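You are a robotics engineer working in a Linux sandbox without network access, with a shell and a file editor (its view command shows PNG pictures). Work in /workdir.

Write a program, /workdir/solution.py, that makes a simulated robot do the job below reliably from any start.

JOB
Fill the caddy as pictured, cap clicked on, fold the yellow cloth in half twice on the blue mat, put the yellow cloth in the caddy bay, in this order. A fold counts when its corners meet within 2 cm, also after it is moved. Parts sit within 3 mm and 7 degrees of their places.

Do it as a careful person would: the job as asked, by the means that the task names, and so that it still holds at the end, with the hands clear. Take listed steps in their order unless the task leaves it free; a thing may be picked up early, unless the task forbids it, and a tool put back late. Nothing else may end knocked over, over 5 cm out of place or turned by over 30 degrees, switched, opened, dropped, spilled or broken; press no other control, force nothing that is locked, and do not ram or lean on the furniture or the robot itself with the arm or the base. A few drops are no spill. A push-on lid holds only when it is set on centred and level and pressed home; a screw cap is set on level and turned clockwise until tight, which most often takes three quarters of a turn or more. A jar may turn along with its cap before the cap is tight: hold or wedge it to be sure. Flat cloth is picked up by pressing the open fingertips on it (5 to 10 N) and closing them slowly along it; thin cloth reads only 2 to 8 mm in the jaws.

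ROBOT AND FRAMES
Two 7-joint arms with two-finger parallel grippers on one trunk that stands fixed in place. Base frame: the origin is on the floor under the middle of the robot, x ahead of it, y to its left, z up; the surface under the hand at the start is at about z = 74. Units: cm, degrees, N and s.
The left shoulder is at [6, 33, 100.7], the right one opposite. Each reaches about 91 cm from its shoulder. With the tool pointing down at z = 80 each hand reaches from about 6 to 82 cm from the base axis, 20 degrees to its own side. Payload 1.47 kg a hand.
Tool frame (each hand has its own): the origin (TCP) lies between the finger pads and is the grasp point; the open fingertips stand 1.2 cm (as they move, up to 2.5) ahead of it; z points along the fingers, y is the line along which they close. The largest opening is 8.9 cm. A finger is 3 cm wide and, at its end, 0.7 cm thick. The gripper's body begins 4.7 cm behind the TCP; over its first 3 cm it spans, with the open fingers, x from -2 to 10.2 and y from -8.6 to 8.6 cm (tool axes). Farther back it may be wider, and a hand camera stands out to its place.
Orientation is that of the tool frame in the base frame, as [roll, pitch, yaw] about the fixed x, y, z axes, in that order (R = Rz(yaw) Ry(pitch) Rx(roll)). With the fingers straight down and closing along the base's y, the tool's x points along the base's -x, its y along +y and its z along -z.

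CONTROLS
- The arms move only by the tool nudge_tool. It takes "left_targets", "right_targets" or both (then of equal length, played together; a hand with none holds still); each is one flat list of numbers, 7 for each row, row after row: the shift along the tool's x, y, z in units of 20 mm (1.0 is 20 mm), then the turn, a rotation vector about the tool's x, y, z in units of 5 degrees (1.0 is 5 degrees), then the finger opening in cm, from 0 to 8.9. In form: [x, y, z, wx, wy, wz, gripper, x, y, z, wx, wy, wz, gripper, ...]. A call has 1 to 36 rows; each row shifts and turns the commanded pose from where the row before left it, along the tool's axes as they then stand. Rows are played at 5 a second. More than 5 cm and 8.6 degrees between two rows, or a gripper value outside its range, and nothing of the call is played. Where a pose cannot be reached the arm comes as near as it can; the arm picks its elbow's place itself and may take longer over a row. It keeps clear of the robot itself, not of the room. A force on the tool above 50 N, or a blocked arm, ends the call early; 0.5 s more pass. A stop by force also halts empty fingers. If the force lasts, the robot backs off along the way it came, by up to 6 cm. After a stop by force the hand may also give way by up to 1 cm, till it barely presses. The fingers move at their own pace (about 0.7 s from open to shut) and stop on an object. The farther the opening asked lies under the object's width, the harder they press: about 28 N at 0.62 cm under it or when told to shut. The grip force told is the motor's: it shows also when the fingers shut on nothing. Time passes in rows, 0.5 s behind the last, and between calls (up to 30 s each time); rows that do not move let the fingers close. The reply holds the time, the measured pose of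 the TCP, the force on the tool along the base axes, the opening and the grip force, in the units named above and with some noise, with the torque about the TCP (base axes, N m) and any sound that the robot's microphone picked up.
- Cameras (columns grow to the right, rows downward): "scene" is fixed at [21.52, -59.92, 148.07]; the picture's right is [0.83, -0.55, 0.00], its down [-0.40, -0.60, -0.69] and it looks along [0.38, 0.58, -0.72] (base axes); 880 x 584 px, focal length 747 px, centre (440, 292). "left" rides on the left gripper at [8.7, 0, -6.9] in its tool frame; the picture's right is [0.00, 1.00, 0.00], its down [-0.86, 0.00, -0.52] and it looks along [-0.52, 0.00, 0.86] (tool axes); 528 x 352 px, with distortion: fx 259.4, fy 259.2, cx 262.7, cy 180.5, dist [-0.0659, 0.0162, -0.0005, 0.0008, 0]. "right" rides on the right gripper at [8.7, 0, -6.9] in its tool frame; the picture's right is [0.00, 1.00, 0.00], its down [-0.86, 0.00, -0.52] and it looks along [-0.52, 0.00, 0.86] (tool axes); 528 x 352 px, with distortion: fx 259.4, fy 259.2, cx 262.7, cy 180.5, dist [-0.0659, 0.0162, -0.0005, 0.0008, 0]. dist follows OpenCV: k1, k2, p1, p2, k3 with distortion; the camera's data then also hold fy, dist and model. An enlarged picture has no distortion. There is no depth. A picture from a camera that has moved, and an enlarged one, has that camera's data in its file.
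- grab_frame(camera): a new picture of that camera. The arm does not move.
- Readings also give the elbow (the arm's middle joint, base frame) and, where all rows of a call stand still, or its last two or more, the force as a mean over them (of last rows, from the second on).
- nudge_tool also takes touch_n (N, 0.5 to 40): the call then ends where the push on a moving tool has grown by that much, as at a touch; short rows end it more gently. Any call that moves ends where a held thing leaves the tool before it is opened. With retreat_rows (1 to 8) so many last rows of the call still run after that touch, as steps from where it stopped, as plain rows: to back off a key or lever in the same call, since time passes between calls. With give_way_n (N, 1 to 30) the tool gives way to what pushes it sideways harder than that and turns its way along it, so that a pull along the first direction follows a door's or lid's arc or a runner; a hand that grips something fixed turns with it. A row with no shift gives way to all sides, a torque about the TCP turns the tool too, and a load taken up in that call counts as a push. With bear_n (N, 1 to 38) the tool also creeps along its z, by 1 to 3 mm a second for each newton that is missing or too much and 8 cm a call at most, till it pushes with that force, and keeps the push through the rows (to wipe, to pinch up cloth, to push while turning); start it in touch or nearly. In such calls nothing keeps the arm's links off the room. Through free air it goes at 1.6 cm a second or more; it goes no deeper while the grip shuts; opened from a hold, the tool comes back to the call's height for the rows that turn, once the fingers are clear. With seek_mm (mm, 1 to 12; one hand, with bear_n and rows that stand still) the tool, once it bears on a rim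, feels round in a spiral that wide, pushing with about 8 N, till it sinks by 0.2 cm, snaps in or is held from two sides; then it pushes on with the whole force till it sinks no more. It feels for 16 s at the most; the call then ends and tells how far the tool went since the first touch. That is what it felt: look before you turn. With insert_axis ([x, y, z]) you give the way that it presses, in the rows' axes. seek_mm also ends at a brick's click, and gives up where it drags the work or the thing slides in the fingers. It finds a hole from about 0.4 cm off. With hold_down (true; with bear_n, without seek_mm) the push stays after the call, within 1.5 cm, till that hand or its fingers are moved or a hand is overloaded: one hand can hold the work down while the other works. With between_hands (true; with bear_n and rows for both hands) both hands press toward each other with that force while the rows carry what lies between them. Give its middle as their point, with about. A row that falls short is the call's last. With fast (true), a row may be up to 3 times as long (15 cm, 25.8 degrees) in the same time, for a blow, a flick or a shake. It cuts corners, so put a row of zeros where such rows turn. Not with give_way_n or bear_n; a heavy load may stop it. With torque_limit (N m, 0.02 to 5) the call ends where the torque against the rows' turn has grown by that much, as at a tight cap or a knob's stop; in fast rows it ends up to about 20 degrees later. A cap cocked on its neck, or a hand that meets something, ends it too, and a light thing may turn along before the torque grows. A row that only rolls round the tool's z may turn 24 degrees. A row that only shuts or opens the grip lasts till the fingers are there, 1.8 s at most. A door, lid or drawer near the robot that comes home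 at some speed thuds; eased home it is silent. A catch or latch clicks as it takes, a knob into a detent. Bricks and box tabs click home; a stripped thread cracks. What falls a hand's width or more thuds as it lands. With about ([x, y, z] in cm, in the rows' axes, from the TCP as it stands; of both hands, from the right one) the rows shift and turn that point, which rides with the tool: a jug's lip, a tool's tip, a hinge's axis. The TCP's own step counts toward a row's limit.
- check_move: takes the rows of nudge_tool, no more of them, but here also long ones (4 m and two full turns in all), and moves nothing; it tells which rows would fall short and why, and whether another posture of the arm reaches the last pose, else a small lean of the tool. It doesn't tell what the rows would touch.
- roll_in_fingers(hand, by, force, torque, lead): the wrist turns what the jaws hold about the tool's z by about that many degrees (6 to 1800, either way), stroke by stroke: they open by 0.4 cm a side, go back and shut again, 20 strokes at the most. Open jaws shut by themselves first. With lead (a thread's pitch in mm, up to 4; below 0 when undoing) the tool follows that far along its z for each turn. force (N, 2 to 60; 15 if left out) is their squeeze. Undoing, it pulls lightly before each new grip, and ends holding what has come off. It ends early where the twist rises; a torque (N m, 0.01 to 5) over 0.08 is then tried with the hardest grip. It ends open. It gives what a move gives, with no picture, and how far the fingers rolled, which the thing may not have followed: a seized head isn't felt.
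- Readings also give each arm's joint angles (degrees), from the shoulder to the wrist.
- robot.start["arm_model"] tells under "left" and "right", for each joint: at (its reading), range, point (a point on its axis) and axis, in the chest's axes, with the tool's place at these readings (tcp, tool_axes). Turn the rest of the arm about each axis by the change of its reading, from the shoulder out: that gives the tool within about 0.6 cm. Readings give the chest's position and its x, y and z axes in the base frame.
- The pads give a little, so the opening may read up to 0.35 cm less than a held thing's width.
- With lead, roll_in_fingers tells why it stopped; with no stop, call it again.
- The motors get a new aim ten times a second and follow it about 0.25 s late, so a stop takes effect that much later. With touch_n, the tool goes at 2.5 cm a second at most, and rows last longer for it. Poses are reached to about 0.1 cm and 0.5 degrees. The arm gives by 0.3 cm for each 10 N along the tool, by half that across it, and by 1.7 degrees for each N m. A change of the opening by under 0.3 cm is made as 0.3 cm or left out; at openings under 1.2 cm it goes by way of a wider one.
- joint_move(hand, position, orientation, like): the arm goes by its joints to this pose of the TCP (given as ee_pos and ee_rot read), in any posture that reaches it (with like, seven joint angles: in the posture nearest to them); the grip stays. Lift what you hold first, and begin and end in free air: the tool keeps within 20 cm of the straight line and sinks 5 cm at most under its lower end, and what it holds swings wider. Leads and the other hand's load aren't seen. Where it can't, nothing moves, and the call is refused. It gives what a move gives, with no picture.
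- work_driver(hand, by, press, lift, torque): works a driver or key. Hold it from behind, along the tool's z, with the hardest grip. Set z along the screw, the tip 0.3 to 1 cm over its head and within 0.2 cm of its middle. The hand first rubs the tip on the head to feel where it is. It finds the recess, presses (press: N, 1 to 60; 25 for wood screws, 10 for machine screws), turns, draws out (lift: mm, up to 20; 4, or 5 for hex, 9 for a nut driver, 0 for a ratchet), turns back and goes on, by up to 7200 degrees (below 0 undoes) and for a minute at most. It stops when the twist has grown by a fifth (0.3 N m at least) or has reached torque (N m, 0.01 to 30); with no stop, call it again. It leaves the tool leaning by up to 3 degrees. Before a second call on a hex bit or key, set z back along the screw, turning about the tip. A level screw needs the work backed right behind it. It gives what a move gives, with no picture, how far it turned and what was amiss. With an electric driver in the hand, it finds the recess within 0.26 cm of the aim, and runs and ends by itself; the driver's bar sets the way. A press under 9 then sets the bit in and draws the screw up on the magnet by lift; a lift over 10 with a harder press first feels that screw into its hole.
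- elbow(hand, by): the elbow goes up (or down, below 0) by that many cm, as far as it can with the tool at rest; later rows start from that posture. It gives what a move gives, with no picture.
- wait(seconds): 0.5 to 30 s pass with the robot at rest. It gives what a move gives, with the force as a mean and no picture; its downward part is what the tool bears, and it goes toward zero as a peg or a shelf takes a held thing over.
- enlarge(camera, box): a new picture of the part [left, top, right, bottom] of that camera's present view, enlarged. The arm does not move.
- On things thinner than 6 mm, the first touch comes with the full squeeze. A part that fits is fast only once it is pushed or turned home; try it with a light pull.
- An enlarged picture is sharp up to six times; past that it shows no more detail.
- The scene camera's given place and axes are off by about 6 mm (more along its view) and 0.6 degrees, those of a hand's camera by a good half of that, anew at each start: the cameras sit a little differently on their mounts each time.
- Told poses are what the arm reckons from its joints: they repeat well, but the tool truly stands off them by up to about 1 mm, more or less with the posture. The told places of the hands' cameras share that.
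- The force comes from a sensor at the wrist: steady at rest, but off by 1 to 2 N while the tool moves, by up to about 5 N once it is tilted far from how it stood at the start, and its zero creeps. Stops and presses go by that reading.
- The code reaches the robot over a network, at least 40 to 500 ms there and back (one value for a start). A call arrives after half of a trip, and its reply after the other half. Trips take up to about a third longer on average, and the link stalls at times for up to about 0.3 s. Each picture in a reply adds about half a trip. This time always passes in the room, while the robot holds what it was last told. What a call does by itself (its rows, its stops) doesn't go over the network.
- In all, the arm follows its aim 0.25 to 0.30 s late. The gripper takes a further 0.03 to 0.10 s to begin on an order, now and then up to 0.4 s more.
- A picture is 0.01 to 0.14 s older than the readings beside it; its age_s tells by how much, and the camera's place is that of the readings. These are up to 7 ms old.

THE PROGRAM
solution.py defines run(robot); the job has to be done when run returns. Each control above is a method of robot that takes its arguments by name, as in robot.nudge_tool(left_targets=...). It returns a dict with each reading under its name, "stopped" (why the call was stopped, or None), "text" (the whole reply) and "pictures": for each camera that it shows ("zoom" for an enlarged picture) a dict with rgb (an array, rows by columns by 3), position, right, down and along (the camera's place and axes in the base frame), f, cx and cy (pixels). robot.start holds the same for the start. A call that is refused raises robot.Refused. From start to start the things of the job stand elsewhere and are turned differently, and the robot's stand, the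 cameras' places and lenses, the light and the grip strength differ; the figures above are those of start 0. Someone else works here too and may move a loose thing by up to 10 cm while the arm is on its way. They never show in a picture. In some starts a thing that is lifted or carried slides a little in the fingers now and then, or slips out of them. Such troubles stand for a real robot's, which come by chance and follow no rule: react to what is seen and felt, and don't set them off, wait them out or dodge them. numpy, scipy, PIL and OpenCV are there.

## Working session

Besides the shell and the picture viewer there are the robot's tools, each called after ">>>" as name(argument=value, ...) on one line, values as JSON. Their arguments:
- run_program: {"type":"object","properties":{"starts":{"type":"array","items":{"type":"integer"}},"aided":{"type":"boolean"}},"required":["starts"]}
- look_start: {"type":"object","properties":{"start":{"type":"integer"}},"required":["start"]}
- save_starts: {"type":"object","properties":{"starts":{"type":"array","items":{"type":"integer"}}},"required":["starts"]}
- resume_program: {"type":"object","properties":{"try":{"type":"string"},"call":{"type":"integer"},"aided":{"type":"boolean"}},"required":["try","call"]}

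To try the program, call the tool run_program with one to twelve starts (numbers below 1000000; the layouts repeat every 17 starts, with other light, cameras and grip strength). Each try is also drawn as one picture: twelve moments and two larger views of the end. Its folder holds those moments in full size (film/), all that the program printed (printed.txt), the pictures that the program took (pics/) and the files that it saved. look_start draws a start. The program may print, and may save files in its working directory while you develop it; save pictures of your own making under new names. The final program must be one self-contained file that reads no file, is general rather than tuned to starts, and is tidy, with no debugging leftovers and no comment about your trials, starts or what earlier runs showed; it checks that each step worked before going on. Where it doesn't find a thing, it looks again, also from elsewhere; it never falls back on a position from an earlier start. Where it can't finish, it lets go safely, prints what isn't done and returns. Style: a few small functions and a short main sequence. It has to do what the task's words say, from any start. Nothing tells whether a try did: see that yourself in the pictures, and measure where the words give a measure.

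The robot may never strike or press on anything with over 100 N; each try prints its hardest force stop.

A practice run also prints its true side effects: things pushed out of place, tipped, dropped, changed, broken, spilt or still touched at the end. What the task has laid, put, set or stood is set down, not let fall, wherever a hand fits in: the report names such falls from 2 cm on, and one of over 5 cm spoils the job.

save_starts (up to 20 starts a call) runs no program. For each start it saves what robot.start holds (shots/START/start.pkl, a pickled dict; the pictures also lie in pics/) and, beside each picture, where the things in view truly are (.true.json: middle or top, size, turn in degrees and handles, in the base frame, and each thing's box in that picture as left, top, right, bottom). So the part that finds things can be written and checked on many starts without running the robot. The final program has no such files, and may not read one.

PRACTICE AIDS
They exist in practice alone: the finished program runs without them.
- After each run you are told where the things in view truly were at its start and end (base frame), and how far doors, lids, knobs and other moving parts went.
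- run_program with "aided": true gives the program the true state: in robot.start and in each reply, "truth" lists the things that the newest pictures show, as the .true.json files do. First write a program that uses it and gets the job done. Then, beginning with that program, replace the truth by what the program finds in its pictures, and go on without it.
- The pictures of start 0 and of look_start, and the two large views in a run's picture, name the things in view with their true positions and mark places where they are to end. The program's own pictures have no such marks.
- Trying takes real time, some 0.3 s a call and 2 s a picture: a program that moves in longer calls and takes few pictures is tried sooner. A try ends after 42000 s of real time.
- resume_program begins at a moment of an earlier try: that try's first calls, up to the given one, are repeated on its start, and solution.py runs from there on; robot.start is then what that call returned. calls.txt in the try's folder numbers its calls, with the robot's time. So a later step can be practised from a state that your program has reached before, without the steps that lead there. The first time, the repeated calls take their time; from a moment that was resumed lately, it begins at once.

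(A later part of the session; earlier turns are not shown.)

>>> run_program(starts=[0,1,2,3,4,5,7,8,9,11,14,16], aided=true)

```text
start 0: the program ran to its end; ended at 260 s after 106 calls; force stops 0; side effects: none; picture: runs/040_start0/film.png
truly, at the start (base frame, cm): white caddy middle [55.7, -9.9, 75.4], turned 7.0 degrees; screen spray middle [49.9, -32.0, 79.3], turned -61.0 degrees; dust brush middle [41.4, -20.9, 78.4], turned -99.0 degrees; swab tube middle [66.6, -30.2, 78.0], turned 61.0 degrees; cleaning putty pot middle [38.6, -13.2, 76.1], turned -60.0 degrees; spray cap middle [43.7, -30.2, 75.4], turned -171.0 degrees; yellow cloth middle [59.8, 38.2, 75.8], its own corners [[63.3, 43.2, 74.1], [55.2, 40.1, 74.1], [53.0, 28.9, 74.2], [70.9, 39.2, 74.1]], 27% lying open; blue mat top [55.2, 13.5, 74.1], turned -90.0 degrees; caddy bay top [56.1, -13.3, 74.5], turned 7.0 degrees; white charging lead middle [47.6, -41.5, 74.2]; wide white plug middle [59.0, -38.8, 74.4], turned -90.0 degrees
truly, at the end (base frame, cm): white caddy middle [55.7, -9.9, 75.4], turned 7.0 degrees; screen spray middle [49.9, -32.0, 79.3], turned -61.0 degrees; dust brush middle [41.4, -20.9, 78.4], turned -99.0 degrees; swab tube middle [66.6, -30.2, 78.0], turned 61.0 degrees; cleaning putty pot middle [38.6, -13.2, 76.1], turned -60.0 degrees; spray cap middle [43.7, -30.2, 75.4], turned -171.0 degrees; yellow cloth middle [51.6, 17.6, 74.5], its own corners [[60.5, 31.1, 74.7], [54.0, 13.8, 74.9], [37.1, 10.7, 74.2], [36.9, 29.6, 74.3]], 69% lying open; blue mat top [55.2, 13.5, 74.1], turned -90.0 degrees; caddy bay top [56.1, -13.3, 74.5], turned 7.0 degrees; caddy leaflet middle [85.3, 2.3, 87.3], turned -90.0 degrees

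start 1: the program ran to its end; ended at 188 s after 93 calls; force stops 0; side effects: none; picture: runs/040_start1/film.png
truly, at the start (base frame, cm): white caddy middle [51.6, -12.5, 75.4], turned 175.0 degrees; screen spray middle [48.1, -31.0, 79.3], turned -137.0 degrees; dust brush middle [34.2, -30.2, 78.4], turned -90.0 degrees; swab tube middle [36.2, -22.2, 78.0], turned -93.0 degrees; cleaning putty pot middle [36.6, -15.0, 76.1], turned -91.0 degrees; spray cap middle [58.1, -30.9, 75.4], turned 18.0 degrees; yellow cloth middle [50.4, 28.5, 75.8], its own corners [[53.9, 35.2, 74.5], [46.8, 30.5, 74.1], [43.9, 16.6, 74.2], [61.3, 29.4, 74.2]], 27% lying open; blue mat top [50.2, 8.5, 74.1], turned -90.0 degrees; caddy bay top [51.8, -9.0, 74.6], turned 175.0 degrees; wide white plug middle [54.0, -43.8, 74.4], turned -90.0 degrees; white charging lead middle [42.6, -46.5, 74.2]; caddy leaflet middle [79.6, 6.6, 87.3], turned -88.0 degrees; blue cased phone middle [68.2, -45.1, 78.9], turned -90.0 degrees; slim white plug middle [54.0, -49.2, 74.4], turned -90.0 degrees
truly, at the end (base frame, cm): white caddy middle [51.6, -12.5, 75.4], turned 175.0 degrees; screen spray middle [48.1, -31.0, 79.3], turned -137.0 degrees; dust brush middle [34.2, -30.2, 78.4], turned -90.0 degrees; swab tube middle [36.2, -22.2, 78.0], turned -93.0 degrees; cleaning putty pot middle [36.6, -15.0, 76.1], turned -91.0 degrees; spray cap middle [58.1, -30.9, 75.4], turned 18.0 degrees; yellow cloth middle [46.3, 14.0, 74.4], its own corners [[61.1, 6.8, 74.4], [31.8, 6.9, 74.3], [31.6, 7.2, 74.2], [60.8, 7.4, 74.2]], 52% lying open; blue mat top [50.2, 8.5, 74.1], turned -90.0 degrees; caddy bay top [51.8, -9.0, 74.6], turned 175.0 degrees; caddy leaflet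 middle [79.6, 6.6, 87.3], turned -88.0 degrees; desk fan middle [12.1, 79.1, 105.9], turned -10.0 degrees

start 2: the program ran to its end; ended at 261 s after 103 calls; force stops 0; side effects: none; picture: runs/040_start2/film.png
truly, at the start (base frame, cm): white caddy middle [71.5, -26.7, 75.3], turned 90.0 degrees; screen spray middle [50.6, -35.0, 79.3], turned 127.0 degrees; dust brush middle [51.7, -14.4, 78.4], turned -119.0 degrees; swab tube middle [51.9, -19.1, 78.0], turned 110.0 degrees; cleaning putty pot middle [46.2, -15.1, 76.1], turned -90.0 degrees; spray cap middle [52.1, -25.4, 75.4], turned -150.0 degrees; yellow cloth middle [62.4, 31.7, 75.7], its own corners [[65.4, 38.8, 74.5], [58.8, 32.9, 74.1], [58.2, 20.0, 74.2], [72.8, 32.6, 74.1]], 25% lying open; blue mat top [60.2, 8.5, 74.1], turned -90.0 degrees; caddy bay top [75.0, -26.7, 74.4], turned 90.0 degrees; wide white plug middle [64.0, -43.8, 74.4], turned -90.0 degrees; white charging lead middle [52.6, -46.5, 74.2]; slim white plug middle [64.0, -49.2, 74.4], turned -90.0 degrees; blue cased phone middle [78.2, -45.1, 78.9], turned -90.0 degrees; wide black plug middle [64.0, -54.8, 74.4], turned -90.0 degrees; black charging lead middle [52.6, -57.5, 74.2]; red cased phone middle [78.2, -55.5, 78.9], turned -90.0 degrees
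truly, at the end (base frame, cm): white caddy middle [71.5, -26.7, 75.3], turned 90.0 degrees; screen spray middle [50.6, -35.0, 79.3], turned 127.0 degrees; dust brush middle [51.7, -14.4, 78.4], turned -119.0 degrees; swab tube middle [51.9, -19.1, 78.0], turned 110.0 degrees; cleaning putty pot middle [46.2, -15.1, 76.1], turned -90.0 degrees; spray cap middle [52.1, -25.4, 75.4], turned -150.0 degrees; yellow cloth middle [62.0, 12.9, 74.7], its own corners [[75.3, 13.0, 74.3], [47.9, 10.1, 74.3], [47.2, 11.5, 74.2], [75.3, 13.9, 74.2]], 35% lying open; blue mat top [60.2, 8.5, 74.1], turned -90.0 degrees; caddy bay top [75.0, -26.7, 74.4], turned 90.0 degrees; caddy leaflet middle [89.0, 10.2, 87.3], turned -89.0 degrees
truly, parts that move: desk fan speed dial turns from 0 (shut) to 120 (open) degrees: 0 at the start, 0 to 0 on the way, 0 at the end; desk fan vanes turns from 0 (shut) to 180 (open) degrees: 0 at the start, 0 to 0 on the way, 0 at the end

start 3: the program ran to its end; ended at 209 s after 96 calls; force stops 0; side effects: none; picture: runs/040_start3/film.png
truly, at the start (base frame, cm): white caddy middle [47.9, -19.4, 75.3], turned -88.0 degrees; screen spray middle [35.5, -35.0, 79.3], turned -30.0 degrees; dust brush middle [31.2, -22.0, 78.4], turned -90.0 degrees; swab tube middle [29.4, -14.8, 78.0], turned -55.0 degrees; cleaning putty pot middle [28.9, -27.8, 76.1], turned -117.0 degrees; spray cap middle [43.3, -35.9, 75.4], turned 68.0 degrees; yellow cloth middle [48.3, 37.9, 75.4], its own corners [[53.7, 42.8, 74.1], [44.8, 40.5, 74.1], [37.4, 30.2, 74.2], [58.9, 34.9, 74.1]], 29% lying open; blue mat top [45.2, 13.5, 74.1], turned -90.0 degrees; caddy bay top [44.4, -19.5, 74.4], turned -88.0 degrees; wide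 white plug middle [49.0, -38.8, 74.4], turned -90.0 degrees; white charging lead middle [37.6, -41.5, 74.2]; blue cased phone middle [63.2, -40.1, 78.9], turned -90.0 degrees; slim white plug middle [49.0, -44.2, 74.4], turned -90.0 degrees; caddy leaflet middle [74.9, 12.5, 87.3], turned -91.0 degrees; wide black plug middle [49.0, -49.8, 74.4], turned -90.0 degrees; black charging lead middle [37.6, -52.5, 74.2]
truly, at the end (base frame, cm): white caddy middle [47.9, -19.4, 75.3], turned -88.0 degrees; screen spray middle [35.5, -35.0, 79.3], turned -30.0 degrees; dust brush middle [31.2, -22.0, 78.4], turned -90.0 degrees; swab tube middle [29.4, -14.8, 78.0], turned -55.0 degrees; cleaning putty pot middle [28.9, -27.8, 76.1], turned -117.0 degrees; yellow cloth middle [41.2, 9.7, 74.4], its own corners [[55.9, 2.4, 74.6], [26.7, 2.8, 74.3], [26.4, 3.0, 74.2], [55.8, 2.9, 74.2]], 50% lying open; blue mat top [45.2, 13.5, 74.1], turned -90.0 degrees; caddy bay top [44.4, -19.5, 74.4], turned -88.0 degrees; caddy leaflet middle [74.9, 12.5, 87.3], turned -91.0 degrees

start 4: the program ran to its end; ended at 229 s after 96 calls; force stops 0; side effects: none; picture: runs/040_start4/film.png
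truly, at the start (base frame, cm): white caddy middle [64.4, -28.7, 75.3], turned 97.0 degrees; screen spray middle [45.0, -40.2, 79.3], turned -88.0 degrees; dust brush middle [42.9, -20.1, 78.4], turned -89.0 degrees; swab tube middle [44.6, -28.2, 78.0], turned 89.0 degrees; cleaning putty pot middle [62.3, -13.5, 76.2], turned 93.0 degrees; spray cap middle [45.1, -33.6, 75.4], turned -102.0 degrees; yellow cloth middle [60.0, 38.2, 75.6], its own corners [[63.1, 44.7, 74.1], [56.6, 39.7, 74.1], [56.0, 26.6, 74.2], [71.2, 41.2, 74.1]], 27% lying open; blue mat top [60.2, 8.5, 74.1], turned -90.0 degrees; caddy bay top [67.9, -28.3, 74.4], turned 97.0 degrees; white charging lead middle [52.6, -46.5, 74.2]
truly, at the end (base frame, cm): white caddy middle [64.4, -28.7, 75.3], turned 97.0 degrees; screen spray middle [45.0, -40.2, 79.3], turned -88.0 degrees; dust brush middle [42.9, -20.1, 78.4], turned -89.0 degrees; swab tube middle [44.6, -28.2, 78.0], turned 89.0 degrees; cleaning putty pot middle [62.3, -13.5, 76.2], turned 93.0 degrees; spray cap middle [45.1, -33.6, 75.4], turned -102.0 degrees; yellow cloth middle [56.5, 9.8, 74.4], its own corners [[71.1, 2.6, 74.5], [42.0, 3.1, 74.4], [41.6, 3.1, 74.2], [71.1, 2.9, 74.2]], 51% lying open; blue mat top [60.2, 8.5, 74.1], turned -90.0 degrees; caddy bay top [67.9, -28.3, 74.4], turned 97.0 degrees; marker pen middle [24.0, 58.6, 86.9], turned 5.0 degrees; desk fan speed dial middle [20.8, 72.2, 90.7], turned to 0.0 degrees (shut 0.0, open 120.0); desk fan vanes middle [21.3, 75.0, 112.5], turned to 0.0 degrees (shut 0.0, open 180.0); desk fan middle [22.1, 79.1, 105.9], turned -10.0 degrees; caddy leaflet middle [89.8, 6.5, 87.3], turned -90.0 degrees; ink pad middle [5.0, 63.6, 86.8], turned 0.0 degrees
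truly, parts that move: desk fan speed dial turns from 0 (shut) to 120 (open) degrees: 0 at the start, 0 to 0 on the way, 0 at the end; desk fan vanes turns from 0 (shut) to 180 (open) degrees: 0 at the start, 0 to 0 on the way, 0 at the end

start 5: the program ran to its end; ended at 234 s after 110 calls; force stops 0; side effects: none; picture: runs/040_start5/film.png
truly, at the start (base frame, cm): white caddy middle [64.8, -13.2, 75.3], turned -93.0 degrees; screen spray middle [43.5, -29.3, 79.3], turned 145.0 degrees; dust brush middle [46.2, -22.3, 78.4], turned -58.0 degrees; swab tube middle [50.5, -27.7, 78.0], turned -115.0 degrees; cleaning putty pot middle [44.9, -10.1, 76.1], turned -86.0 degrees; spray cap middle [44.2, -16.3, 75.4], turned 38.0 degrees; yellow cloth middle [63.6, 51.4, 75.7], its own corners [[68.3, 56.6, 74.4], [60.3, 53.8, 74.1], [55.4, 42.1, 74.6], [74.6, 50.2, 74.1]], 27% lying open; blue mat top [60.2, 18.5, 74.1], turned -90.0 degrees; caddy bay top [61.3, -13.0, 74.4], turned -93.0 degrees; white charging lead middle [52.6, -36.5, 74.2]
truly, at the end (base frame, cm): white caddy middle [64.8, -13.2, 75.3], turned -93.0 degrees; screen spray middle [43.5, -29.3, 79.3], turned 145.0 degrees; dust brush middle [46.2, -22.3, 78.4], turned -58.0 degrees; swab tube middle [50.5, -27.7, 78.0], turned -115.0 degrees; cleaning putty pot middle [44.9, -10.1, 76.1], turned -86.0 degrees; spray cap middle [44.2, -16.3, 75.4], turned 38.0 degrees; yellow cloth middle [56.2, 10.7, 74.4], its own corners [[71.4, 4.2, 74.3], [41.9, 4.1, 74.2], [41.6, 3.8, 74.3], [70.4, 3.9, 74.5]], 51% lying open; blue mat top [60.2, 18.5, 74.1], turned -90.0 degrees; caddy bay top [61.3, -13.0, 74.4], turned -93.0 degrees; caddy leaflet middle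 [89.8, 16.5, 87.3], turned -90.0 degrees

start 7: the program ran to its end; ended at 260 s after 121 calls; force stops 0; side effects: none; picture: runs/040_start7/film.png
truly, at the start (base frame, cm): white caddy middle [57.5, -23.6, 75.3], turned 90.0 degrees; screen spray middle [67.4, -9.0, 79.3], turned 37.0 degrees; dust brush middle [39.4, -22.4, 78.4], turned -72.0 degrees; swab tube middle [38.8, -27.5, 78.0], turned -95.0 degrees; cleaning putty pot middle [38.6, -12.6, 76.1], turned -159.0 degrees; spray cap middle [40.1, -34.3, 75.4], turned -26.0 degrees; yellow cloth middle [59.1, 39.0, 75.7], its own corners [[60.0, 46.1, 74.2], [54.9, 39.1, 74.1], [58.1, 26.1, 74.2], [68.3, 43.5, 74.1]], 26% lying open; blue mat top [55.2, 13.5, 74.1], turned -90.0 degrees; caddy bay top [61.0, -23.6, 74.4], turned 90.0 degrees; white charging lead middle [47.6, -41.5, 74.2]; wide white plug middle [59.0, -38.8, 74.4], turned -90.0 degrees; slim white plug middle [59.0, -44.2, 74.4], turned -90.0 degrees
truly, at the end (base frame, cm): white caddy middle [57.5, -23.6, 75.3], turned 90.0 degrees; screen spray middle [67.4, -9.0, 79.3], turned 37.0 degrees; dust brush middle [39.4, -22.4, 78.4], turned -72.0 degrees; swab tube middle [38.8, -27.5, 78.0], turned -95.0 degrees; cleaning putty pot middle [38.6, -12.6, 76.1], turned -159.0 degrees; spray cap middle [40.1, -34.3, 75.4], turned -26.0 degrees; yellow cloth middle [51.5, 9.6, 74.4], its own corners [[66.1, 2.6, 74.4], [37.3, 3.0, 74.4], [36.7, 2.8, 74.2], [66.1, 2.8, 74.2]], 49% lying open; blue mat top [55.2, 13.5, 74.1], turned -90.0 degrees; caddy bay top [61.0, -23.6, 74.4], turned 90.0 degrees; caddy leaflet middle [84.7, 9.8, 87.3], turned -92.0 degrees; desk fan middle [17.1, 84.1, 105.9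], turned -10.0 degrees

start 8: the program ran to its end; ended at 218 s after 95 calls; force stops 0; side effects: none; picture: runs/040_start8/film.png
truly, at the start (base frame, cm): white caddy middle [74.5, -17.4, 75.4], turned -172.0 degrees; screen spray middle [60.0, -42.5, 79.3], turned 134.0 degrees; dust brush middle [56.6, -29.3, 78.4], turned -128.0 degrees; swab tube middle [53.4, -40.6, 78.0], turned -23.0 degrees; cleaning putty pot middle [58.9, -19.3, 76.1], turned -179.0 degrees; spray cap middle [83.0, -37.7, 75.4], turned 76.0 degrees; yellow cloth middle [74.4, 23.8, 75.7], its own corners [[79.6, 29.6, 74.7], [70.9, 26.5, 74.1], [64.3, 13.8, 74.2], [85.1, 21.1, 74.2]], 29% lying open; blue mat top [70.2, 3.5, 74.1], turned -90.0 degrees; caddy bay top [74.0, -13.9, 74.6], turned -172.0 degrees; white charging lead middle [62.6, -51.5, 74.2]; wide white plug middle [74.0, -48.8, 74.4], turned -90.0 degrees
truly, at the end (base frame, cm): white caddy middle [74.5, -17.4, 75.4], turned -172.0 degrees; screen spray middle [60.0, -42.5, 79.3], turned 134.0 degrees; dust brush middle [56.6, -29.3, 78.4], turned -128.0 degrees; swab tube middle [53.4, -40.6, 78.0], turned -23.0 degrees; cleaning putty pot middle [58.9, -19.3, 76.1], turned -179.0 degrees; yellow cloth middle [65.5, 9.8, 74.4], its own corners [[80.4, 2.6, 74.2], [51.3, 2.9, 74.2], [50.6, 4.0, 74.2], [78.5, 4.3, 74.2]], 50% lying open; blue mat top [70.2, 3.5, 74.1], turned -90.0 degrees; caddy bay top [74.0, -13.9, 74.6], turned -172.0 degrees; caddy leaflet middle [99.9, 1.4, 87.3], turned -90.0 degrees

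start 9: the program ran to its end; ended at 202 s after 95 calls; force stops 0; side effects: none; picture: runs/040_start9/film.png
truly, at the start (base frame, cm): white caddy middle [53.7, -9.4, 75.4], turned 176.0 degrees; screen spray middle [39.8, -29.0, 79.3], turned 63.0 degrees; dust brush middle [37.0, -15.8, 78.4], turned -107.0 degrees; swab tube middle [35.9, -22.1, 78.0], turned -57.0 degrees; cleaning putty pot middle [35.2, -10.5, 76.1], turned -87.0 degrees; spray cap middle [55.8, -30.6, 75.4], turned 45.0 degrees; yellow cloth middle [47.3, 41.6, 75.9], its own corners [[52.0, 47.0, 74.1], [44.3, 44.3, 74.1], [40.1, 30.7, 75.1], [58.0, 41.9, 74.1]], 25% lying open; blue mat top [50.2, 13.5, 74.1], turned -90.0 degrees; caddy bay top [53.9, -5.9, 74.6], turned 176.0 degrees; wide white plug middle [54.0, -38.8, 74.4], turned -90.0 degrees; white charging lead middle [42.6, -41.5, 74.2]; caddy leaflet middle [78.8, 11.8, 87.3], turned -90.0 degrees; blue cased phone middle [68.2, -40.1, 78.9], turned -90.0 degrees; slim white plug middle [54.0, -44.2, 74.4], turned -90.0 degrees
truly, at the end (base frame, cm): white caddy middle [53.7, -9.4, 75.4], turned 176.0 degrees; screen spray middle [39.8, -29.0, 79.3], turned 63.0 degrees; dust brush middle [37.0, -15.8, 78.4], turned -107.0 degrees; swab tube middle [35.9, -22.1, 78.0], turned -57.0 degrees; cleaning putty pot middle [35.2, -10.5, 76.1], turned -87.0 degrees; spray cap middle [55.8, -30.6, 75.4], turned 45.0 degrees; yellow cloth middle [46.5, 16.8, 74.4], its own corners [[61.2, 9.7, 74.4], [32.5, 10.1, 75.8], [31.9, 10.2, 74.2], [61.2, 10.2, 74.3]], 50% lying open; blue mat top [50.2, 13.5, 74.1], turned -90.0 degrees; caddy bay top [53.9, -5.9, 74.6], turned 176.0 degrees; marker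 pen middle [14.0, 63.6, 86.9], turned 5.0 degrees; caddy leaflet middle [78.8, 11.8, 87.3], turned -90.0 degrees; desk fan middle [12.1, 84.1, 105.9], turned -10.0 degrees
truly, parts that move: desk fan speed dial turns from 0 (shut) to 120 (open) degrees: 0 at the start, 0 to 0 on the way, 0 at the end; desk fan vanes turns from 0 (shut) to 180 (open) degrees: 0 at the start, 0 to 0 on the way, 0 at the end

start 11: the program ran to its end; ended at 237 s after 97 calls; force stops 0; side effects: none; picture: runs/040_start11/film.png
truly, at the start (base frame, cm): white caddy middle [74.7, -28.3, 75.3], turned -90.0 degrees; screen spray middle [62.8, -43.4, 79.3], turned -25.0 degrees; dust brush middle [56.2, -32.0, 78.4], turned -90.0 degrees; swab tube middle [53.4, -27.6, 78.0], turned 25.0 degrees; cleaning putty pot middle [55.0, -21.2, 76.1], turned -150.0 degrees; spray cap middle [55.0, -37.2, 75.4], turned -67.0 degrees; yellow cloth middle [73.0, 25.7, 75.7], its own corners [[73.8, 33.2, 74.1], [68.7, 26.3, 74.1], [68.9, 14.8, 74.2], [82.0, 29.2, 74.1]], 26% lying open; blue mat top [70.2, 3.5, 74.1], turned -90.0 degrees; caddy bay top [71.2, -28.3, 74.4], turned -90.0 degrees; white charging lead middle [62.6, -51.5, 74.2]; wide white plug middle [74.0, -48.8, 74.4], turned -90.0 degrees; marker pen middle [34.0, 53.6, 86.9], turned 5.0 degrees; slim white plug middle [74.0, -54.2, 74.4], turned -90.0 degrees
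truly, at the end (base frame, cm): white caddy middle [74.7, -28.3, 75.3], turned -90.0 degrees; screen spray middle [62.8, -43.4, 79.3], turned -25.0 degrees; dust brush middle [56.2, -32.0, 78.4], turned -90.0 degrees; swab tube middle [53.4, -27.6, 78.0], turned 25.0 degrees; cleaning putty pot middle [55.0, -21.2, 76.1], turned -150.0 degrees; spray cap middle [55.0, -37.2, 75.4], turned -67.0 degrees; yellow cloth middle [66.5, 10.1, 74.3], its own corners [[81.7, 3.6, 74.5], [52.3, 2.9, 74.3], [52.0, 3.0, 74.2], [81.3, 3.8, 74.4]], 51% lying open; blue mat top [70.2, 3.5, 74.1], turned -90.0 degrees; caddy bay top [71.2, -28.3, 74.4], turned -90.0 degrees; marker pen middle [34.0, 53.6, 86.9], turned 5.0 degrees; desk fan speed dial middle [30.8, 67.2, 90.7], turned to 0.0 degrees (shut 0.0, open 120.0); ink pad middle [15.0, 58.6, 86.8], turned 0.0 degrees; desk fan middle [32.1, 74.1, 105.9], turned -10.0 degrees; caddy leaflet middle [100.2, 2.1, 87.3], turned -90.0 degrees
truly, parts that move: desk fan speed dial turns from 0 (shut) to 120 (open) degrees: 0 at the start, 0 to 0 on the way, 0 at the end

start 14: the program ran to its end; ended at 204 s after 96 calls; force stops 0; side effects: none; picture: runs/040_start14/film.png
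truly, at the start (base frame, cm): white caddy middle [74.7, -18.3, 75.3], turned -90.0 degrees; screen spray middle [72.1, -32.1, 79.3], turned -104.0 degrees; dust brush middle [54.4, -22.4, 78.4], turned -67.0 degrees; swab tube middle [55.6, -17.7, 78.0], turned -111.0 degrees; cleaning putty pot middle [55.2, -10.3, 76.1], turned -42.0 degrees; spray cap middle [57.3, -30.6, 75.4], turned -116.0 degrees; yellow cloth middle [66.6, 41.5, 75.8], its own corners [[69.8, 47.5, 74.5], [62.2, 43.2, 74.1], [60.1, 30.7, 76.1], [78.1, 41.8, 74.2]], 27% lying open; blue mat top [70.2, 13.5, 74.1], turned -90.0 degrees; caddy bay top [71.2, -18.3, 74.4], turned -90.0 degrees
truly, at the end (base frame, cm): white caddy middle [74.7, -18.3, 75.3], turned -90.0 degrees; screen spray middle [72.1, -32.1, 79.3], turned -104.0 degrees; dust brush middle [54.4, -22.4, 78.4], turned -67.0 degrees; swab tube middle [55.6, -17.7, 78.0], turned -111.0 degrees; cleaning putty pot middle [57.1, -12.6, 76.1], turned -43.0 degrees; spray cap middle [57.3, -30.6, 75.4], turned -116.0 degrees; yellow cloth middle [66.8, 9.8, 74.4], its own corners [[81.7, 2.7, 74.4], [53.1, 2.7, 74.2], [52.2, 6.1, 74.2], [80.9, 2.7, 74.2]], 50% lying open; blue mat top [70.2, 13.5, 74.1], turned -90.0 degrees; caddy bay top [71.2, -18.3, 74.4], turned -90.0 degrees; marker pen middle [34.0, 63.6, 86.9], turned 5.0 degrees; desk fan middle [32.1, 84.1, 105.9], turned -10.0 degrees; caddy leaflet middle [99.8, 11.5, 87.3], turned -90.0 degrees

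start 16: the program ran to its end; ended at 218 s after 98 calls; force stops 0; side effects: none; picture: runs/040_start16/film.png
truly, at the start (base frame, cm): white caddy middle [67.2, -6.1, 75.4], turned -1.0 degrees; screen spray middle [49.5, -29.3, 79.3], turned -112.0 degrees; dust brush middle [43.5, -14.9, 78.4], turned -113.0 degrees; swab tube middle [49.6, -15.7, 78.0], turned 63.0 degrees; cleaning putty pot middle [47.7, -4.4, 76.1], turned -67.0 degrees; spray cap middle [64.8, -27.1, 75.4], turned 135.0 degrees; yellow cloth middle [61.5, 50.0, 75.7], its own corners [[63.6, 56.7, 74.1], [58.1, 50.5, 74.1], [56.8, 38.8, 74.3], [72.3, 53.2, 74.1]], 26% lying open; blue mat top [60.2, 18.5, 74.1], turned -90.0 degrees; caddy bay top [67.1, -9.6, 74.5], turned -1.0 degrees; white charging lead middle [52.6, -36.5, 74.2]; caddy leaflet middle [89.8, 16.5, 87.3], turned -90.0 degrees; wide white plug middle [64.0, -33.8, 74.4], turned -90.0 degrees; slim white plug middle [64.0, -39.2, 74.4], turned -90.0 degrees; black charging lead middle [52.6, -47.5, 74.2]
truly, at the end (base frame, cm): white caddy middle [67.2, -6.1, 75.4], turned -1.0 degrees; screen spray middle [49.5, -29.3, 79.3], turned -112.0 degrees; dust brush middle [43.5, -14.9, 78.4], turned -113.0 degrees; swab tube middle [49.6, -15.7, 78.0], turned 63.0 degrees; cleaning putty pot middle [47.7, -4.4, 76.1], turned -67.0 degrees; spray cap middle [64.8, -27.1, 75.4], turned 135.0 degrees; yellow cloth middle [56.1, 19.9, 74.4], its own corners [[70.9, 12.5, 74.5], [41.7, 13.1, 74.2], [41.2, 13.7, 74.2], [70.3, 12.9, 74.3]], 52% lying open; blue mat top [60.2, 18.5, 74.1], turned -90.0 degrees; caddy bay top [67.1, -9.6, 74.5], turned -1.0 degrees; marker pen middle [24.0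, 68.6, 86.9], turned 5.0 degrees; caddy leaflet middle [89.8, 16.5, 87.3], turned -90.0 degrees; desk fan speed dial middle [20.9, 82.2, 90.7], turned to 0.0 degrees (shut 0.0, open 120.0); ink pad middle [5.0, 73.6, 86.8], turned 0.0 degrees
truly, parts that move: desk fan speed dial turns from 0 (shut) to 120 (open) degrees: 0 at the start, 0 to 0 on the way, 0 at the end
```

```bash
cd /workdir && for k in 1 3 4 5 7 8 9 11 14 16; do echo "== $k"; sed -n '/FOLD1/,$p' runs/040_start$k/log.txt | sed 's/array//g; s/  */ /g' | cut -c1-210 | tail -2; done; for k in 0 2; do echo == $k; cat runs/040_start$k/log.txt | sed 's/array//g; s/  */ /g' | cut -c1-230 | grep -v note; done
```

```text
== 1
 placed r w0.00 f23 Fz0 [([55.33, 14.36, 77.64, 90.3 , 2. , -0.09])] |61.1,6.8,0.4 31.8,6.9,0.3 31.6,7.2,0.2 60.8,7.4,0.2| gap 29.5/29.5
 SEE [46.28 14.24] area 423 w 14.60 d 29.99 full 0.967 turn 0.0 |61.1,6.8,0.4 31.8,6.9,0.3 31.6,7.2,0.2 60.8,7.4,0.2| gap 29.5/29.5 188.3 21:23
== 3
 placed r w0.00 f22 Fz0 [([ 51.42, 8.47, 77.51, 90.13, -19. , 0.16])] |55.9,2.4,0.6 26.7,2.8,0.3 26.4,3.0,0.2 55.8,2.9,0.2| gap 29.5/29.5
 SEE [40.99 9.89] area 426 w 14.70 d 30.18 full 0.961 turn -0.0 |55.9,2.4,0.6 26.7,2.8,0.3 26.4,3.0,0.2 55.8,2.9,0.2| gap 29.5/29.5 209.0 21:24
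== 4
 placed l w0.00 f20 Fz0 r w0.00 f23 Fz-0 [([65.6 , 15.97, 77.72, 89.98, 2.28, -8.9 ]), ([ 65.57, 3.69, 77.55, -89.75, 1.85, 8.81])] |71.1,2.6,0.5 42.0,3.1,0.4 41.6,3.1,0.2 71.1,2.9,0.2| gap 29.5/29.5
 SEE [56.62 9.93] area 423 w 14.68 d 29.42 full 0.979 turn -0.5 |71.1,2.6,0.5 42.0,3.1,0.4 41.6,3.1,0.2 71.1,2.9,0.2| gap 29.5/29.5 228.6 21:25
== 5
 placed l w0.00 f21 Fz0 [([66.13, 10.92, 77.77, 89.69, -8.2 , -0.16])] |71.4,4.2,0.3 41.9,4.1,0.2 41.6,3.8,0.3 70.4,3.9,0.5| gap 29.8/29.8
 SEE [56.08 10.99] area 426 w 14.67 d 30.23 full 0.961 turn -0.2 |71.4,4.2,0.3 41.9,4.1,0.2 41.6,3.8,0.3 70.4,3.9,0.5| gap 29.8/29.8 233.4 21:28
== 7
 placed r w0.00 f23 Fz-0 [([60.81, 7.4 , 77.64, 89.9 , 2.3 , -0.1 ])] |66.1,2.6,0.4 37.3,3.0,0.4 36.7,2.8,0.2 66.1,2.8,0.2| gap 29.4/29.4
 SEE [51.4 9.88] area 424 w 14.67 d 30.20 full 0.956 turn -0.3 |66.1,2.6,0.4 37.3,3.0,0.4 36.7,2.8,0.2 66.1,2.8,0.2| gap 29.4/29.4 259.4 21:28
== 8
 placed l w0.00 f22 Fz-0 [([75.18, 8.49, 77.6 , 89.93, 14.9 , -0.22])] |80.4,2.6,0.2 51.3,2.9,0.2 50.6,4.0,0.2 78.5,4.3,0.2| gap 29.8/29.8
 SEE [65.28 10. ] area 428 w 14.70 d 30.33 full 0.961 turn -0.6 |80.4,2.6,0.2 51.3,2.9,0.2 50.6,4.0,0.2 78.5,4.3,0.2| gap 29.8/29.8 218.2 21:24
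== 9
 placed r w0.00 f21 Fz0 [([55.38, 15.49, 77.61, 89.9 , 5.7 , -0.01])] |61.2,9.7,0.4 32.5,10.1,1.8 31.9,10.2,0.2 61.2,10.2,0.3| gap 29.3/29.3
 SEE [46.2 16.95] area 423 w 14.52 d 30.18 full 0.964 turn 0.1 |61.2,9.7,0.4 32.5,10.1,1.8 31.9,10.2,0.2 61.2,10.2,0.3| gap 29.3/29.3 201.8 21:23
== 11
 placed l w0.00 f22 Fz1 r w0.00 f23 Fz0 [([74.71, 16.53, 77.36, 88.06, 25.63, -9.16]), ([ 74.7 , 4.26, 77.35, -88.1 , 25.62, 9.34])] |81.7,3.6,0.5 52.3,2.9,0.3 52.0,3.0,0.2 81.3,3.8,0.4| gap 29.7/29.7
 SEE [66.68 10.38] area 421 w 14.61 d 29.78 full 0.967 turn 1.5 |81.7,3.6,0.5 52.3,2.9,0.3 52.0,3.0,0.2 81.3,3.8,0.4| gap 29.7/29.7 235.9 21:25
== 14
 placed l w0.00 f23 Fz0 [([74.69, 8.55, 77.57, 90.09, 14.1 , 0.12])] |81.7,2.7,0.4 53.1,2.7,0.2 52.2,6.1,0.2 80.9,2.7,0.2| gap 29.7/29.7
 SEE [66.58 10.01] area 414 w 14.50 d 29.96 full 0.953 turn 0.1 |81.7,2.7,0.4 53.1,2.7,0.2 52.2,6.1,0.2 80.9,2.7,0.2| gap 29.7/29.7 203.8 21:23
== 16
 placed l w0.00 f19 Fz1 [([ 66.01, 18.68, 77.62, 89.92, -14. , 0.22])] |70.9,12.5,0.5 41.7,13.1,0.2 41.2,13.7,0.2 70.3,12.9,0.3| gap 29.7/29.7
 SEE [55.95 20.12] area 423 w 14.58 d 30.01 full 0.966 turn -0.7 |70.9,12.5,0.5 41.7,13.1,0.2 41.2,13.7,0.2 70.3,12.9,0.3| gap 29.7/29.7 218.1 21:24
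== 0
## sim 0.0 21:07:45
CAL [55.72 -9.9 7.59 0.25 0.8 0.32 -0.16 -0.08 -0.14 0.09 0.01] 0.9221887550200804
LAYOUT 0 {'zoom': 1, 'rounds': 6, 'lax': 1, 'off': 1.5, 'h': 5, 'setback': 2.5} edge 34.674999999999976
 SEE [60.06 35.12] area 203 w 18.58 d 18.17 full 0.602 turn -34.3 |63.3,43.2,0.1 55.2,40.1,0.1 53.0,28.9,0.2 70.9,39.2,0.1| gap 20.7/20.7 43.8 21:09
DRAG [56.26 29.99] -37.806278009199495 [36.62 6.75]
 SEE [43.76 19.31] area 273 w 26.91 d 16.85 full 0.601 turn -22.3 |47.3,32.6,0.3 40.8,31.4,0.2 39.0,6.2,0.2 54.2,22.6,0.3| gap 27.7/27.7 59.3 21:11
SPREAD -60 (Pinch(spot=([51.46, 22.55]), yaw=68.45759412139877, lean=([0., 0.])), Pinch(spot=([41.26, 9.43]), yaw=7.9726020211327215, lean=([0., 0.]))) (90, 90) 16.621592643425004
 pinched l w0.29 f5 Fz8 r w0.99 f27 Fz10 [([68.2 , 0.24, -0.2 ]), ([8.4 , 0.27, 0.24])] |47.0,32.7,0.2 40.5,31.2,0.2 39.1,7.8,0.2 53.1,23.0,0.2| gap 26.1/26.1
 freed l w0.29 f6 Fz0 r w0.45 f28 Fz-0
 taut 18.16 |39.2,33.2,3.2 42.3,12.2,3.6 41.8,15.1,24.3 40.6,32.2,27.3| gap 21.2/31.1
 SEE [51.25 21.49] area 571 w 21.93 d 28.45 full 0.916 turn 1.0 |36.4,32.5,0.3 38.4,11.9,0.3 65.7,11.3,0.2 65.5,31.2,0.2| gap 36.2/36.2 95.3 21:16
SPREAD 180 (Pinch(spot=([39.4 , 31.13]), yaw=95.2050482838442, lean=([0., 0.])), Pinch(spot=([40.16, 13.65]), yaw=86.1090245205535, lean=([0., 0.]))) (90, 90) 17.494430416417764
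 pinched l w0.29 f11 Fz7 r w0.40 f28 Fz10 [([95.1 , -0.09, -0.11]), ([85.7 , 0.21, 0.08])] |38.1,32.8,0.2 38.7,12.0,0.3 64.1,9.0,0.6 64.3,32.5,0.3| gap 35.2/35.3
 freed l w0.29 f11 Fz-0 r w0.40 f28 Fz-0
 taut 16.759999999999998 |38.7,31.8,27.6 35.5,14.7,28.1 39.0,12.7,2.4 40.1,30.8,3.2| gap 19.1/31.6
 SEE [51.05 19.93] area 544 w 21.88 d 27.46 full 0.905 turn 3.6 |61.5,31.3,0.8 60.2,17.4,3.4 37.4,14.3,1.1 37.7,30.1,0.2| gap 29.5/29.5 129.4 21:20
SPREAD 180 (Pinch(spot=([40.58, 29. ]), yaw=89.9837574271914, lean=([0., 0.])), Pinch(spot=([41.21, 10.09]), yaw=110.22804922983275, lean=([0., 0.]))) (90, 90) 18.914602058616367
 pinched l w0.32 f6 Fz6 r w0.32 f9 Fz7 [([90.2, 0.3, -0.1]), ([110.4 , -0.07, 0.19])] |60.0,31.9,0.8 58.9,17.5,3.0 39.8,14.9,1.1 39.5,30.1,0.2| gap 26.4/26.4
 freed l w0.29 f6 Fz0 r w0.32 f9 Fz-0
 taut 20.249999999999996 |42.1,32.9,3.6 46.0,15.5,5.1 40.6,15.6,29.4 38.5,32.1,26.7| gap 18.2/31.1
 SEE [51.73 21.34] area 542 w 23.04 d 28.54 full 0.824 turn -0.7 |37.4,32.8,0.2 40.9,21.3,0.2 64.8,15.4,0.9 59.0,31.6,0.9| gap 32.5/32.5 164.6 21:24
SPREAD 180 (Pinch(spot=([40.19, 31.58]), yaw=88.15085076621045, lean=([0., 0.])), Pinch(spot=([40.38, 14.2 ]), yaw=81.85059549764605, lean=([0., 0.]))) (90, 90) 17.382083974518782
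 pinched l w0.29 f5 Fz8 r w0.32 f9 Fz9 [([88.2, -0.1, 0.1]), ([81.8 , 0.08, -0.11])] |39.1,32.8,0.2 42.2,20.2,0.2 63.7,15.4,1.0 59.1,32.4,0.7| gap 30.1/30.1
 freed l w0.29 f5 Fz-0 r w0.32 f7 Fz-0
 taut 16.77 |39.1,31.6,27.1 38.3,17.7,25.6 40.9,15.1,2.7 40.5,30.6,3.3| gap 16.6/29.5
 SEE [51.12 19.56] area 538 w 22.57 d 27.59 full 0.864 turn 4.0 |61.2,31.7,0.4 59.6,18.8,0.7 37.2,12.6,0.4 37.5,30.0,0.2| gap 30.7/30.7 199.4 21:28
SPREAD 180 (Pinch(spot=([40.44, 28.82]), yaw=89.92525273507925, lean=([0., 0.])), Pinch(spot=([41.03, 9. ]), yaw=102.0828180122908, lean=([0., 0.]))) (90, 90) 19.822270244694902
 pinched l w0.29 f10 Fz8 r w0.24 f28 Fz8 [([89.7, 0. , -0. ]), ([102.3, 0. , 0. ])] |59.7,31.3,0.6 58.1,18.4,0.6 37.3,11.0,0.6 39.2,29.6,0.2| gap 30.2/30.2
 freed l w0.29 f9 Fz-0 r w0.24 f27 Fz-0
 taut 20.449999999999996 |40.6,33.2,3.4 45.7,14.9,4.7 37.3,15.3,28.4 38.8,33.1,27.2| gap 19.5/30.9
 SEE [51.21 22.18] area 554 w 22.28 d 27.28 full 0.911 turn -0.3 |37.3,33.2,0.2 40.4,20.7,0.4 62.8,16.6,1.4 60.8,33.0,0.5| gap 30.4/30.5 233.9 21:31
SPREAD 180 (Pinch(spot=([40.14, 32.13]), yaw=89.93323011472502, lean=([0., 0.])), Pinch(spot=([40.48, 13.9 ]), yaw=89.82685323523832, lean=([0., 0.]))) (90, 90) 18.238856576616335
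 pinched l w0.29 f7 Fz7 r w0.72 f12 Fz9 [([90. , 0.1, -0. ]), ([89.7, 0.3, 0.1])] |39.0,32.6,0.2 40.2,20.0,0.2 61.7,16.5,1.6 59.2,33.1,0.6| gap 27.8/27.9
 freed l w0.29 f7 Fz-0 r w0.19 f28 Fz-0
 taut 17.51 |39.2,31.2,27.0 38.2,13.9,20.0 39.9,9.6,1.8 40.2,30.8,3.1| gap 21.6/33.2
END the cloth is not folded
== 2
## sim 0.0 21:08:21
CAL [ 71.4 -26.77 89.82 -0.3 -0.02 0.08 -0.04 -0.35 0.09 0.09 -0.05] 0.8785140562248995
LAYOUT 2 {'zoom': 1, 'rounds': 6, 'lax': 1, 'off': 2.5, 'h': 5, 'setback': 2.5} edge 39.52499999999998
 SEE [65.27 31.24] area 196 w 21.28 d 15.29 full 0.601 turn 5.2 |65.4,38.8,0.5 58.8,32.9,0.1 58.2,20.0,0.2 72.8,32.6,0.1| gap 20.1/20.1 48.4 21:10
DRAG [59.33 22.83] 1.0572715526549403 [41.62 -8. ]
 SEE [50.19 10.07] area 309 w 32.10 d 15.97 full 0.604 turn 10.2 |40.8,25.2,0.3 48.2,18.8,0.2 45.4,-7.3,0.2 59.1,8.2,0.3| gap 32.8/32.8 66.7 21:12
SPREAD -60 (Pinch(spot=([56.23, 8.24]), yaw=68.11829130746035, lean=([0., 0.])), Pinch(spot=([45.91, -4.37]), yaw=20.19851818039005, lean=([0., 0.]))) (90, 90) 16.292041802258765
 pinched l w0.31 f4 Fz9 r w0.31 f28 Fz7 [([68.2 , -0.04, -0.09]), ([20.2 , -0.07, 0.19])] |40.0,23.7,0.2 47.8,18.3,0.2 45.0,-5.8,0.2 57.9,8.5,0.2| gap 29.9/29.9
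 freed l w0.28 f3 Fz-0 r w0.28 f28 Fz-0
 taut 18.15 |45.4,19.3,3.3 48.0,-0.4,1.2 48.3,6.4,25.5 45.4,17.1,27.3| gap 19.9/31.5
 SEE [54.59 7.19] area 550 w 22.95 d 27.55 full 0.869 turn -6.4 |42.1,20.5,0.2 47.1,0.2,0.2 68.2,4.9,0.2 68.3,16.4,0.2| gap 30.4/30.4 104.2 21:16
SPREAD 180 (Pinch(spot=([44.59, 18.61]), yaw=84.347762144124, lean=([0., 0.])), Pinch(spot=([42.37, -0.28]), yaw=78.80501251153542, lean=([0., 0.]))) (90, 90) 19.0263474756627
 pinched l w0.28 f6 Fz6 r w0.28 f4 Fz8 [([84.1 , 0.1 , -0.01]), ([79.1 , 0.59, -0.11])] |43.6,20.4,0.2 46.1,0.2,0.2 66.9,4.8,0.2 68.9,16.5,0.2| gap 28.0/28.0
 freed l w0.28 f6 Fz-0 r w0.28 f4 Fz-0
 taut 19.23 |43.8,18.3,27.4 42.5,-5.5,23.8 41.3,-6.9,2.7 44.7,17.3,3.4| gap 25.3/35.4
 SEE [55.65 2.97] area 687 w 29.19 d 26.45 full 0.890 turn 0.4 |66.1,17.9,0.4 62.1,-7.1,2.7 42.6,-11.3,0.7 42.5,17.0,0.2| gap 37.5/37.5 141.1 21:20
SPREAD 180 (Pinch(spot=([45.12, 15.76]), yaw=87.22381295187186, lean=([0., 0.])), Pinch(spot=([ 45.05, -10.31]), yaw=90.27656738630864, lean=([0., 0.]))) (90, 90) 26.061694564518234
 pinched l w0.39 f8 Fz8 r w0.28 f10 Fz7 [([87.4, 0.1, -0.1]), ([90.5, -0. , 0.3])] |64.5,18.6,0.4 60.6,-6.8,2.5 44.2,-11.2,0.2 44.2,17.0,0.2| gap 36.1/36.1
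 freed l w0.28 f4 Fz-1 r w0.28 f10 Fz0
 taut 25.759999999999998 |45.9,21.8,3.4 45.0,-7.0,3.5 44.1,-7.9,27.1 43.1,19.3,26.9| gap 29.8/38.0
 SEE [55.82 6.8 ] area 722 w 29.78 d 25.43 full 0.954 turn 0.8 |43.0,21.6,0.2 43.3,-7.6,0.2 65.9,-7.8,0.5 64.2,19.6,0.4| gap 37.3/37.3 176.8 21:23
SPREAD 180 (Pinch(spot=([45.61, 20.3 ]), yaw=89.8991119646799, lean=([0., 0.])), Pinch(spot=([45.9 , -6.34]), yaw=90.03193603382321, lean=([0., 0.]))) (90, 90) 26.63762156012325
 pinched l w0.28 f13 Fz7 r w0.28 f6 Fz8 [([89.8, 0.1, -0.2]), ([90.4, 0.1, -0.2])] |44.5,21.6,0.2 45.1,-7.4,0.2 64.5,-7.7,0.5 62.7,19.9,0.4| gap 35.5/35.5
 freed l w0.28 f12 Fz-1 r w0.28 f6 Fz-0
 taut 26.669999999999998 |44.3,21.8,27.1 43.9,-8.0,27.1 45.5,-7.9,3.2 45.8,20.6,3.7| gap 29.8/38.1
 SEE [56.67 6.59] area 764 w 29.57 d 26.42 full 0.978 turn 0.4 |67.1,21.5,0.4 67.1,-7.7,0.8 43.5,-8.2,0.3 43.5,20.6,0.2| gap 37.9/37.9 211.8 21:27
FOLD1 {'left': Pinch(spot=([58.36, 19.81]), yaw=94.19317543787082, lean=([0., 0.])), 'right': Pinch(spot=([58.08, -6.36]), yaw=90.41640970909843, lean=([0., 0.]))}
 pinched l w0.25 f28 Fz9 r w0.25 f28 Fz7 [([94.2 , 0.01, -0.1 ]), ([90.5, -0. , -0. ])] |65.8,21.5,0.4 65.3,-7.7,0.9 45.3,-8.1,0.4 45.7,21.0,0.2| gap 36.0/36.0
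 freed l w0.25 f28 Fz-0 r w0.25 f28 Fz-0
 !! 227.8 stopped in row 16 (left hand): the arm was blocked (arm near the other arm); the commanded pose is now the mea
UPSET stopped in row 16 (left hand): the arm was blocked (arm near the other arm); the commanded pose is now the measured one
 !! 230.0 left hand out of reach, approached as far as the arm can: row 6 (row 6: the arm is stretched; short by 1.1 cm and 0.0 degrees)
 SEE [61.15 12.22] area 236 w 11.12 d 25.30 full 0.839 turn 19.5 |76.3,12.6,0.3 48.4,10.2,0.4 48.4,10.9,0.2 76.2,13.6,0.2| gap 28.0/28.0 240.7 21:30
 SEE [63.49 13.05] area 282 w 11.10 d 30.36 full 0.837 turn 19.4 |76.3,12.6,0.3 48.4,10.2,0.4 48.4,10.9,0.2 76.2,13.6,0.2| gap 28.0/28.0 242.4 21:30
SPREAD 180 (Pinch(spot=([50.3 , 12.99]), yaw=105.89150472305738, lean=([0., 0.])), Pinch(spot=([53.13, 4.7 ]), yaw=109.66405378207745, lean=([0., 0.]))) (90, 90) 8.761312109936755
 pinched l w0.56 f18 Fz8 r w0.08 f0 Fz7 [([106.77, 3.65, -1.72]), ([104.09, -3.35, 3.9 ])] |75.3,13.0,0.3 49.4,10.7,0.3 49.2,11.7,0.2 75.3,13.9,0.2| gap 26.2/26.2
 freed l w0.53 f18 Fz-2 r w0.08 f0 Fz1
UPSET the cloth is not in the fingers
 !! 259.1 left hand out of reach, approached as far as the arm can: row 5 (row 5: the arm would meet the other arm; short by 1.2 cm and 0.0 degrees)
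 !! 259.1 right hand out of reach, approached as far as the arm can: row 5 (row 5: the arm would meet the other arm; short by 2.2 cm and 0.0 degrees)
END the cloth is not folded
 !! 260.6 left hand out of reach, approached as far as the arm can: row 3 (row 3: the arm would meet the other arm; short by 1.4 cm and 0.0 degrees)
 !! 260.6 right hand out of reach, approached as far as the arm can: row 3 (row 3: the arm would meet the other arm; short by 0.7 cm and 0.0 degrees)
```

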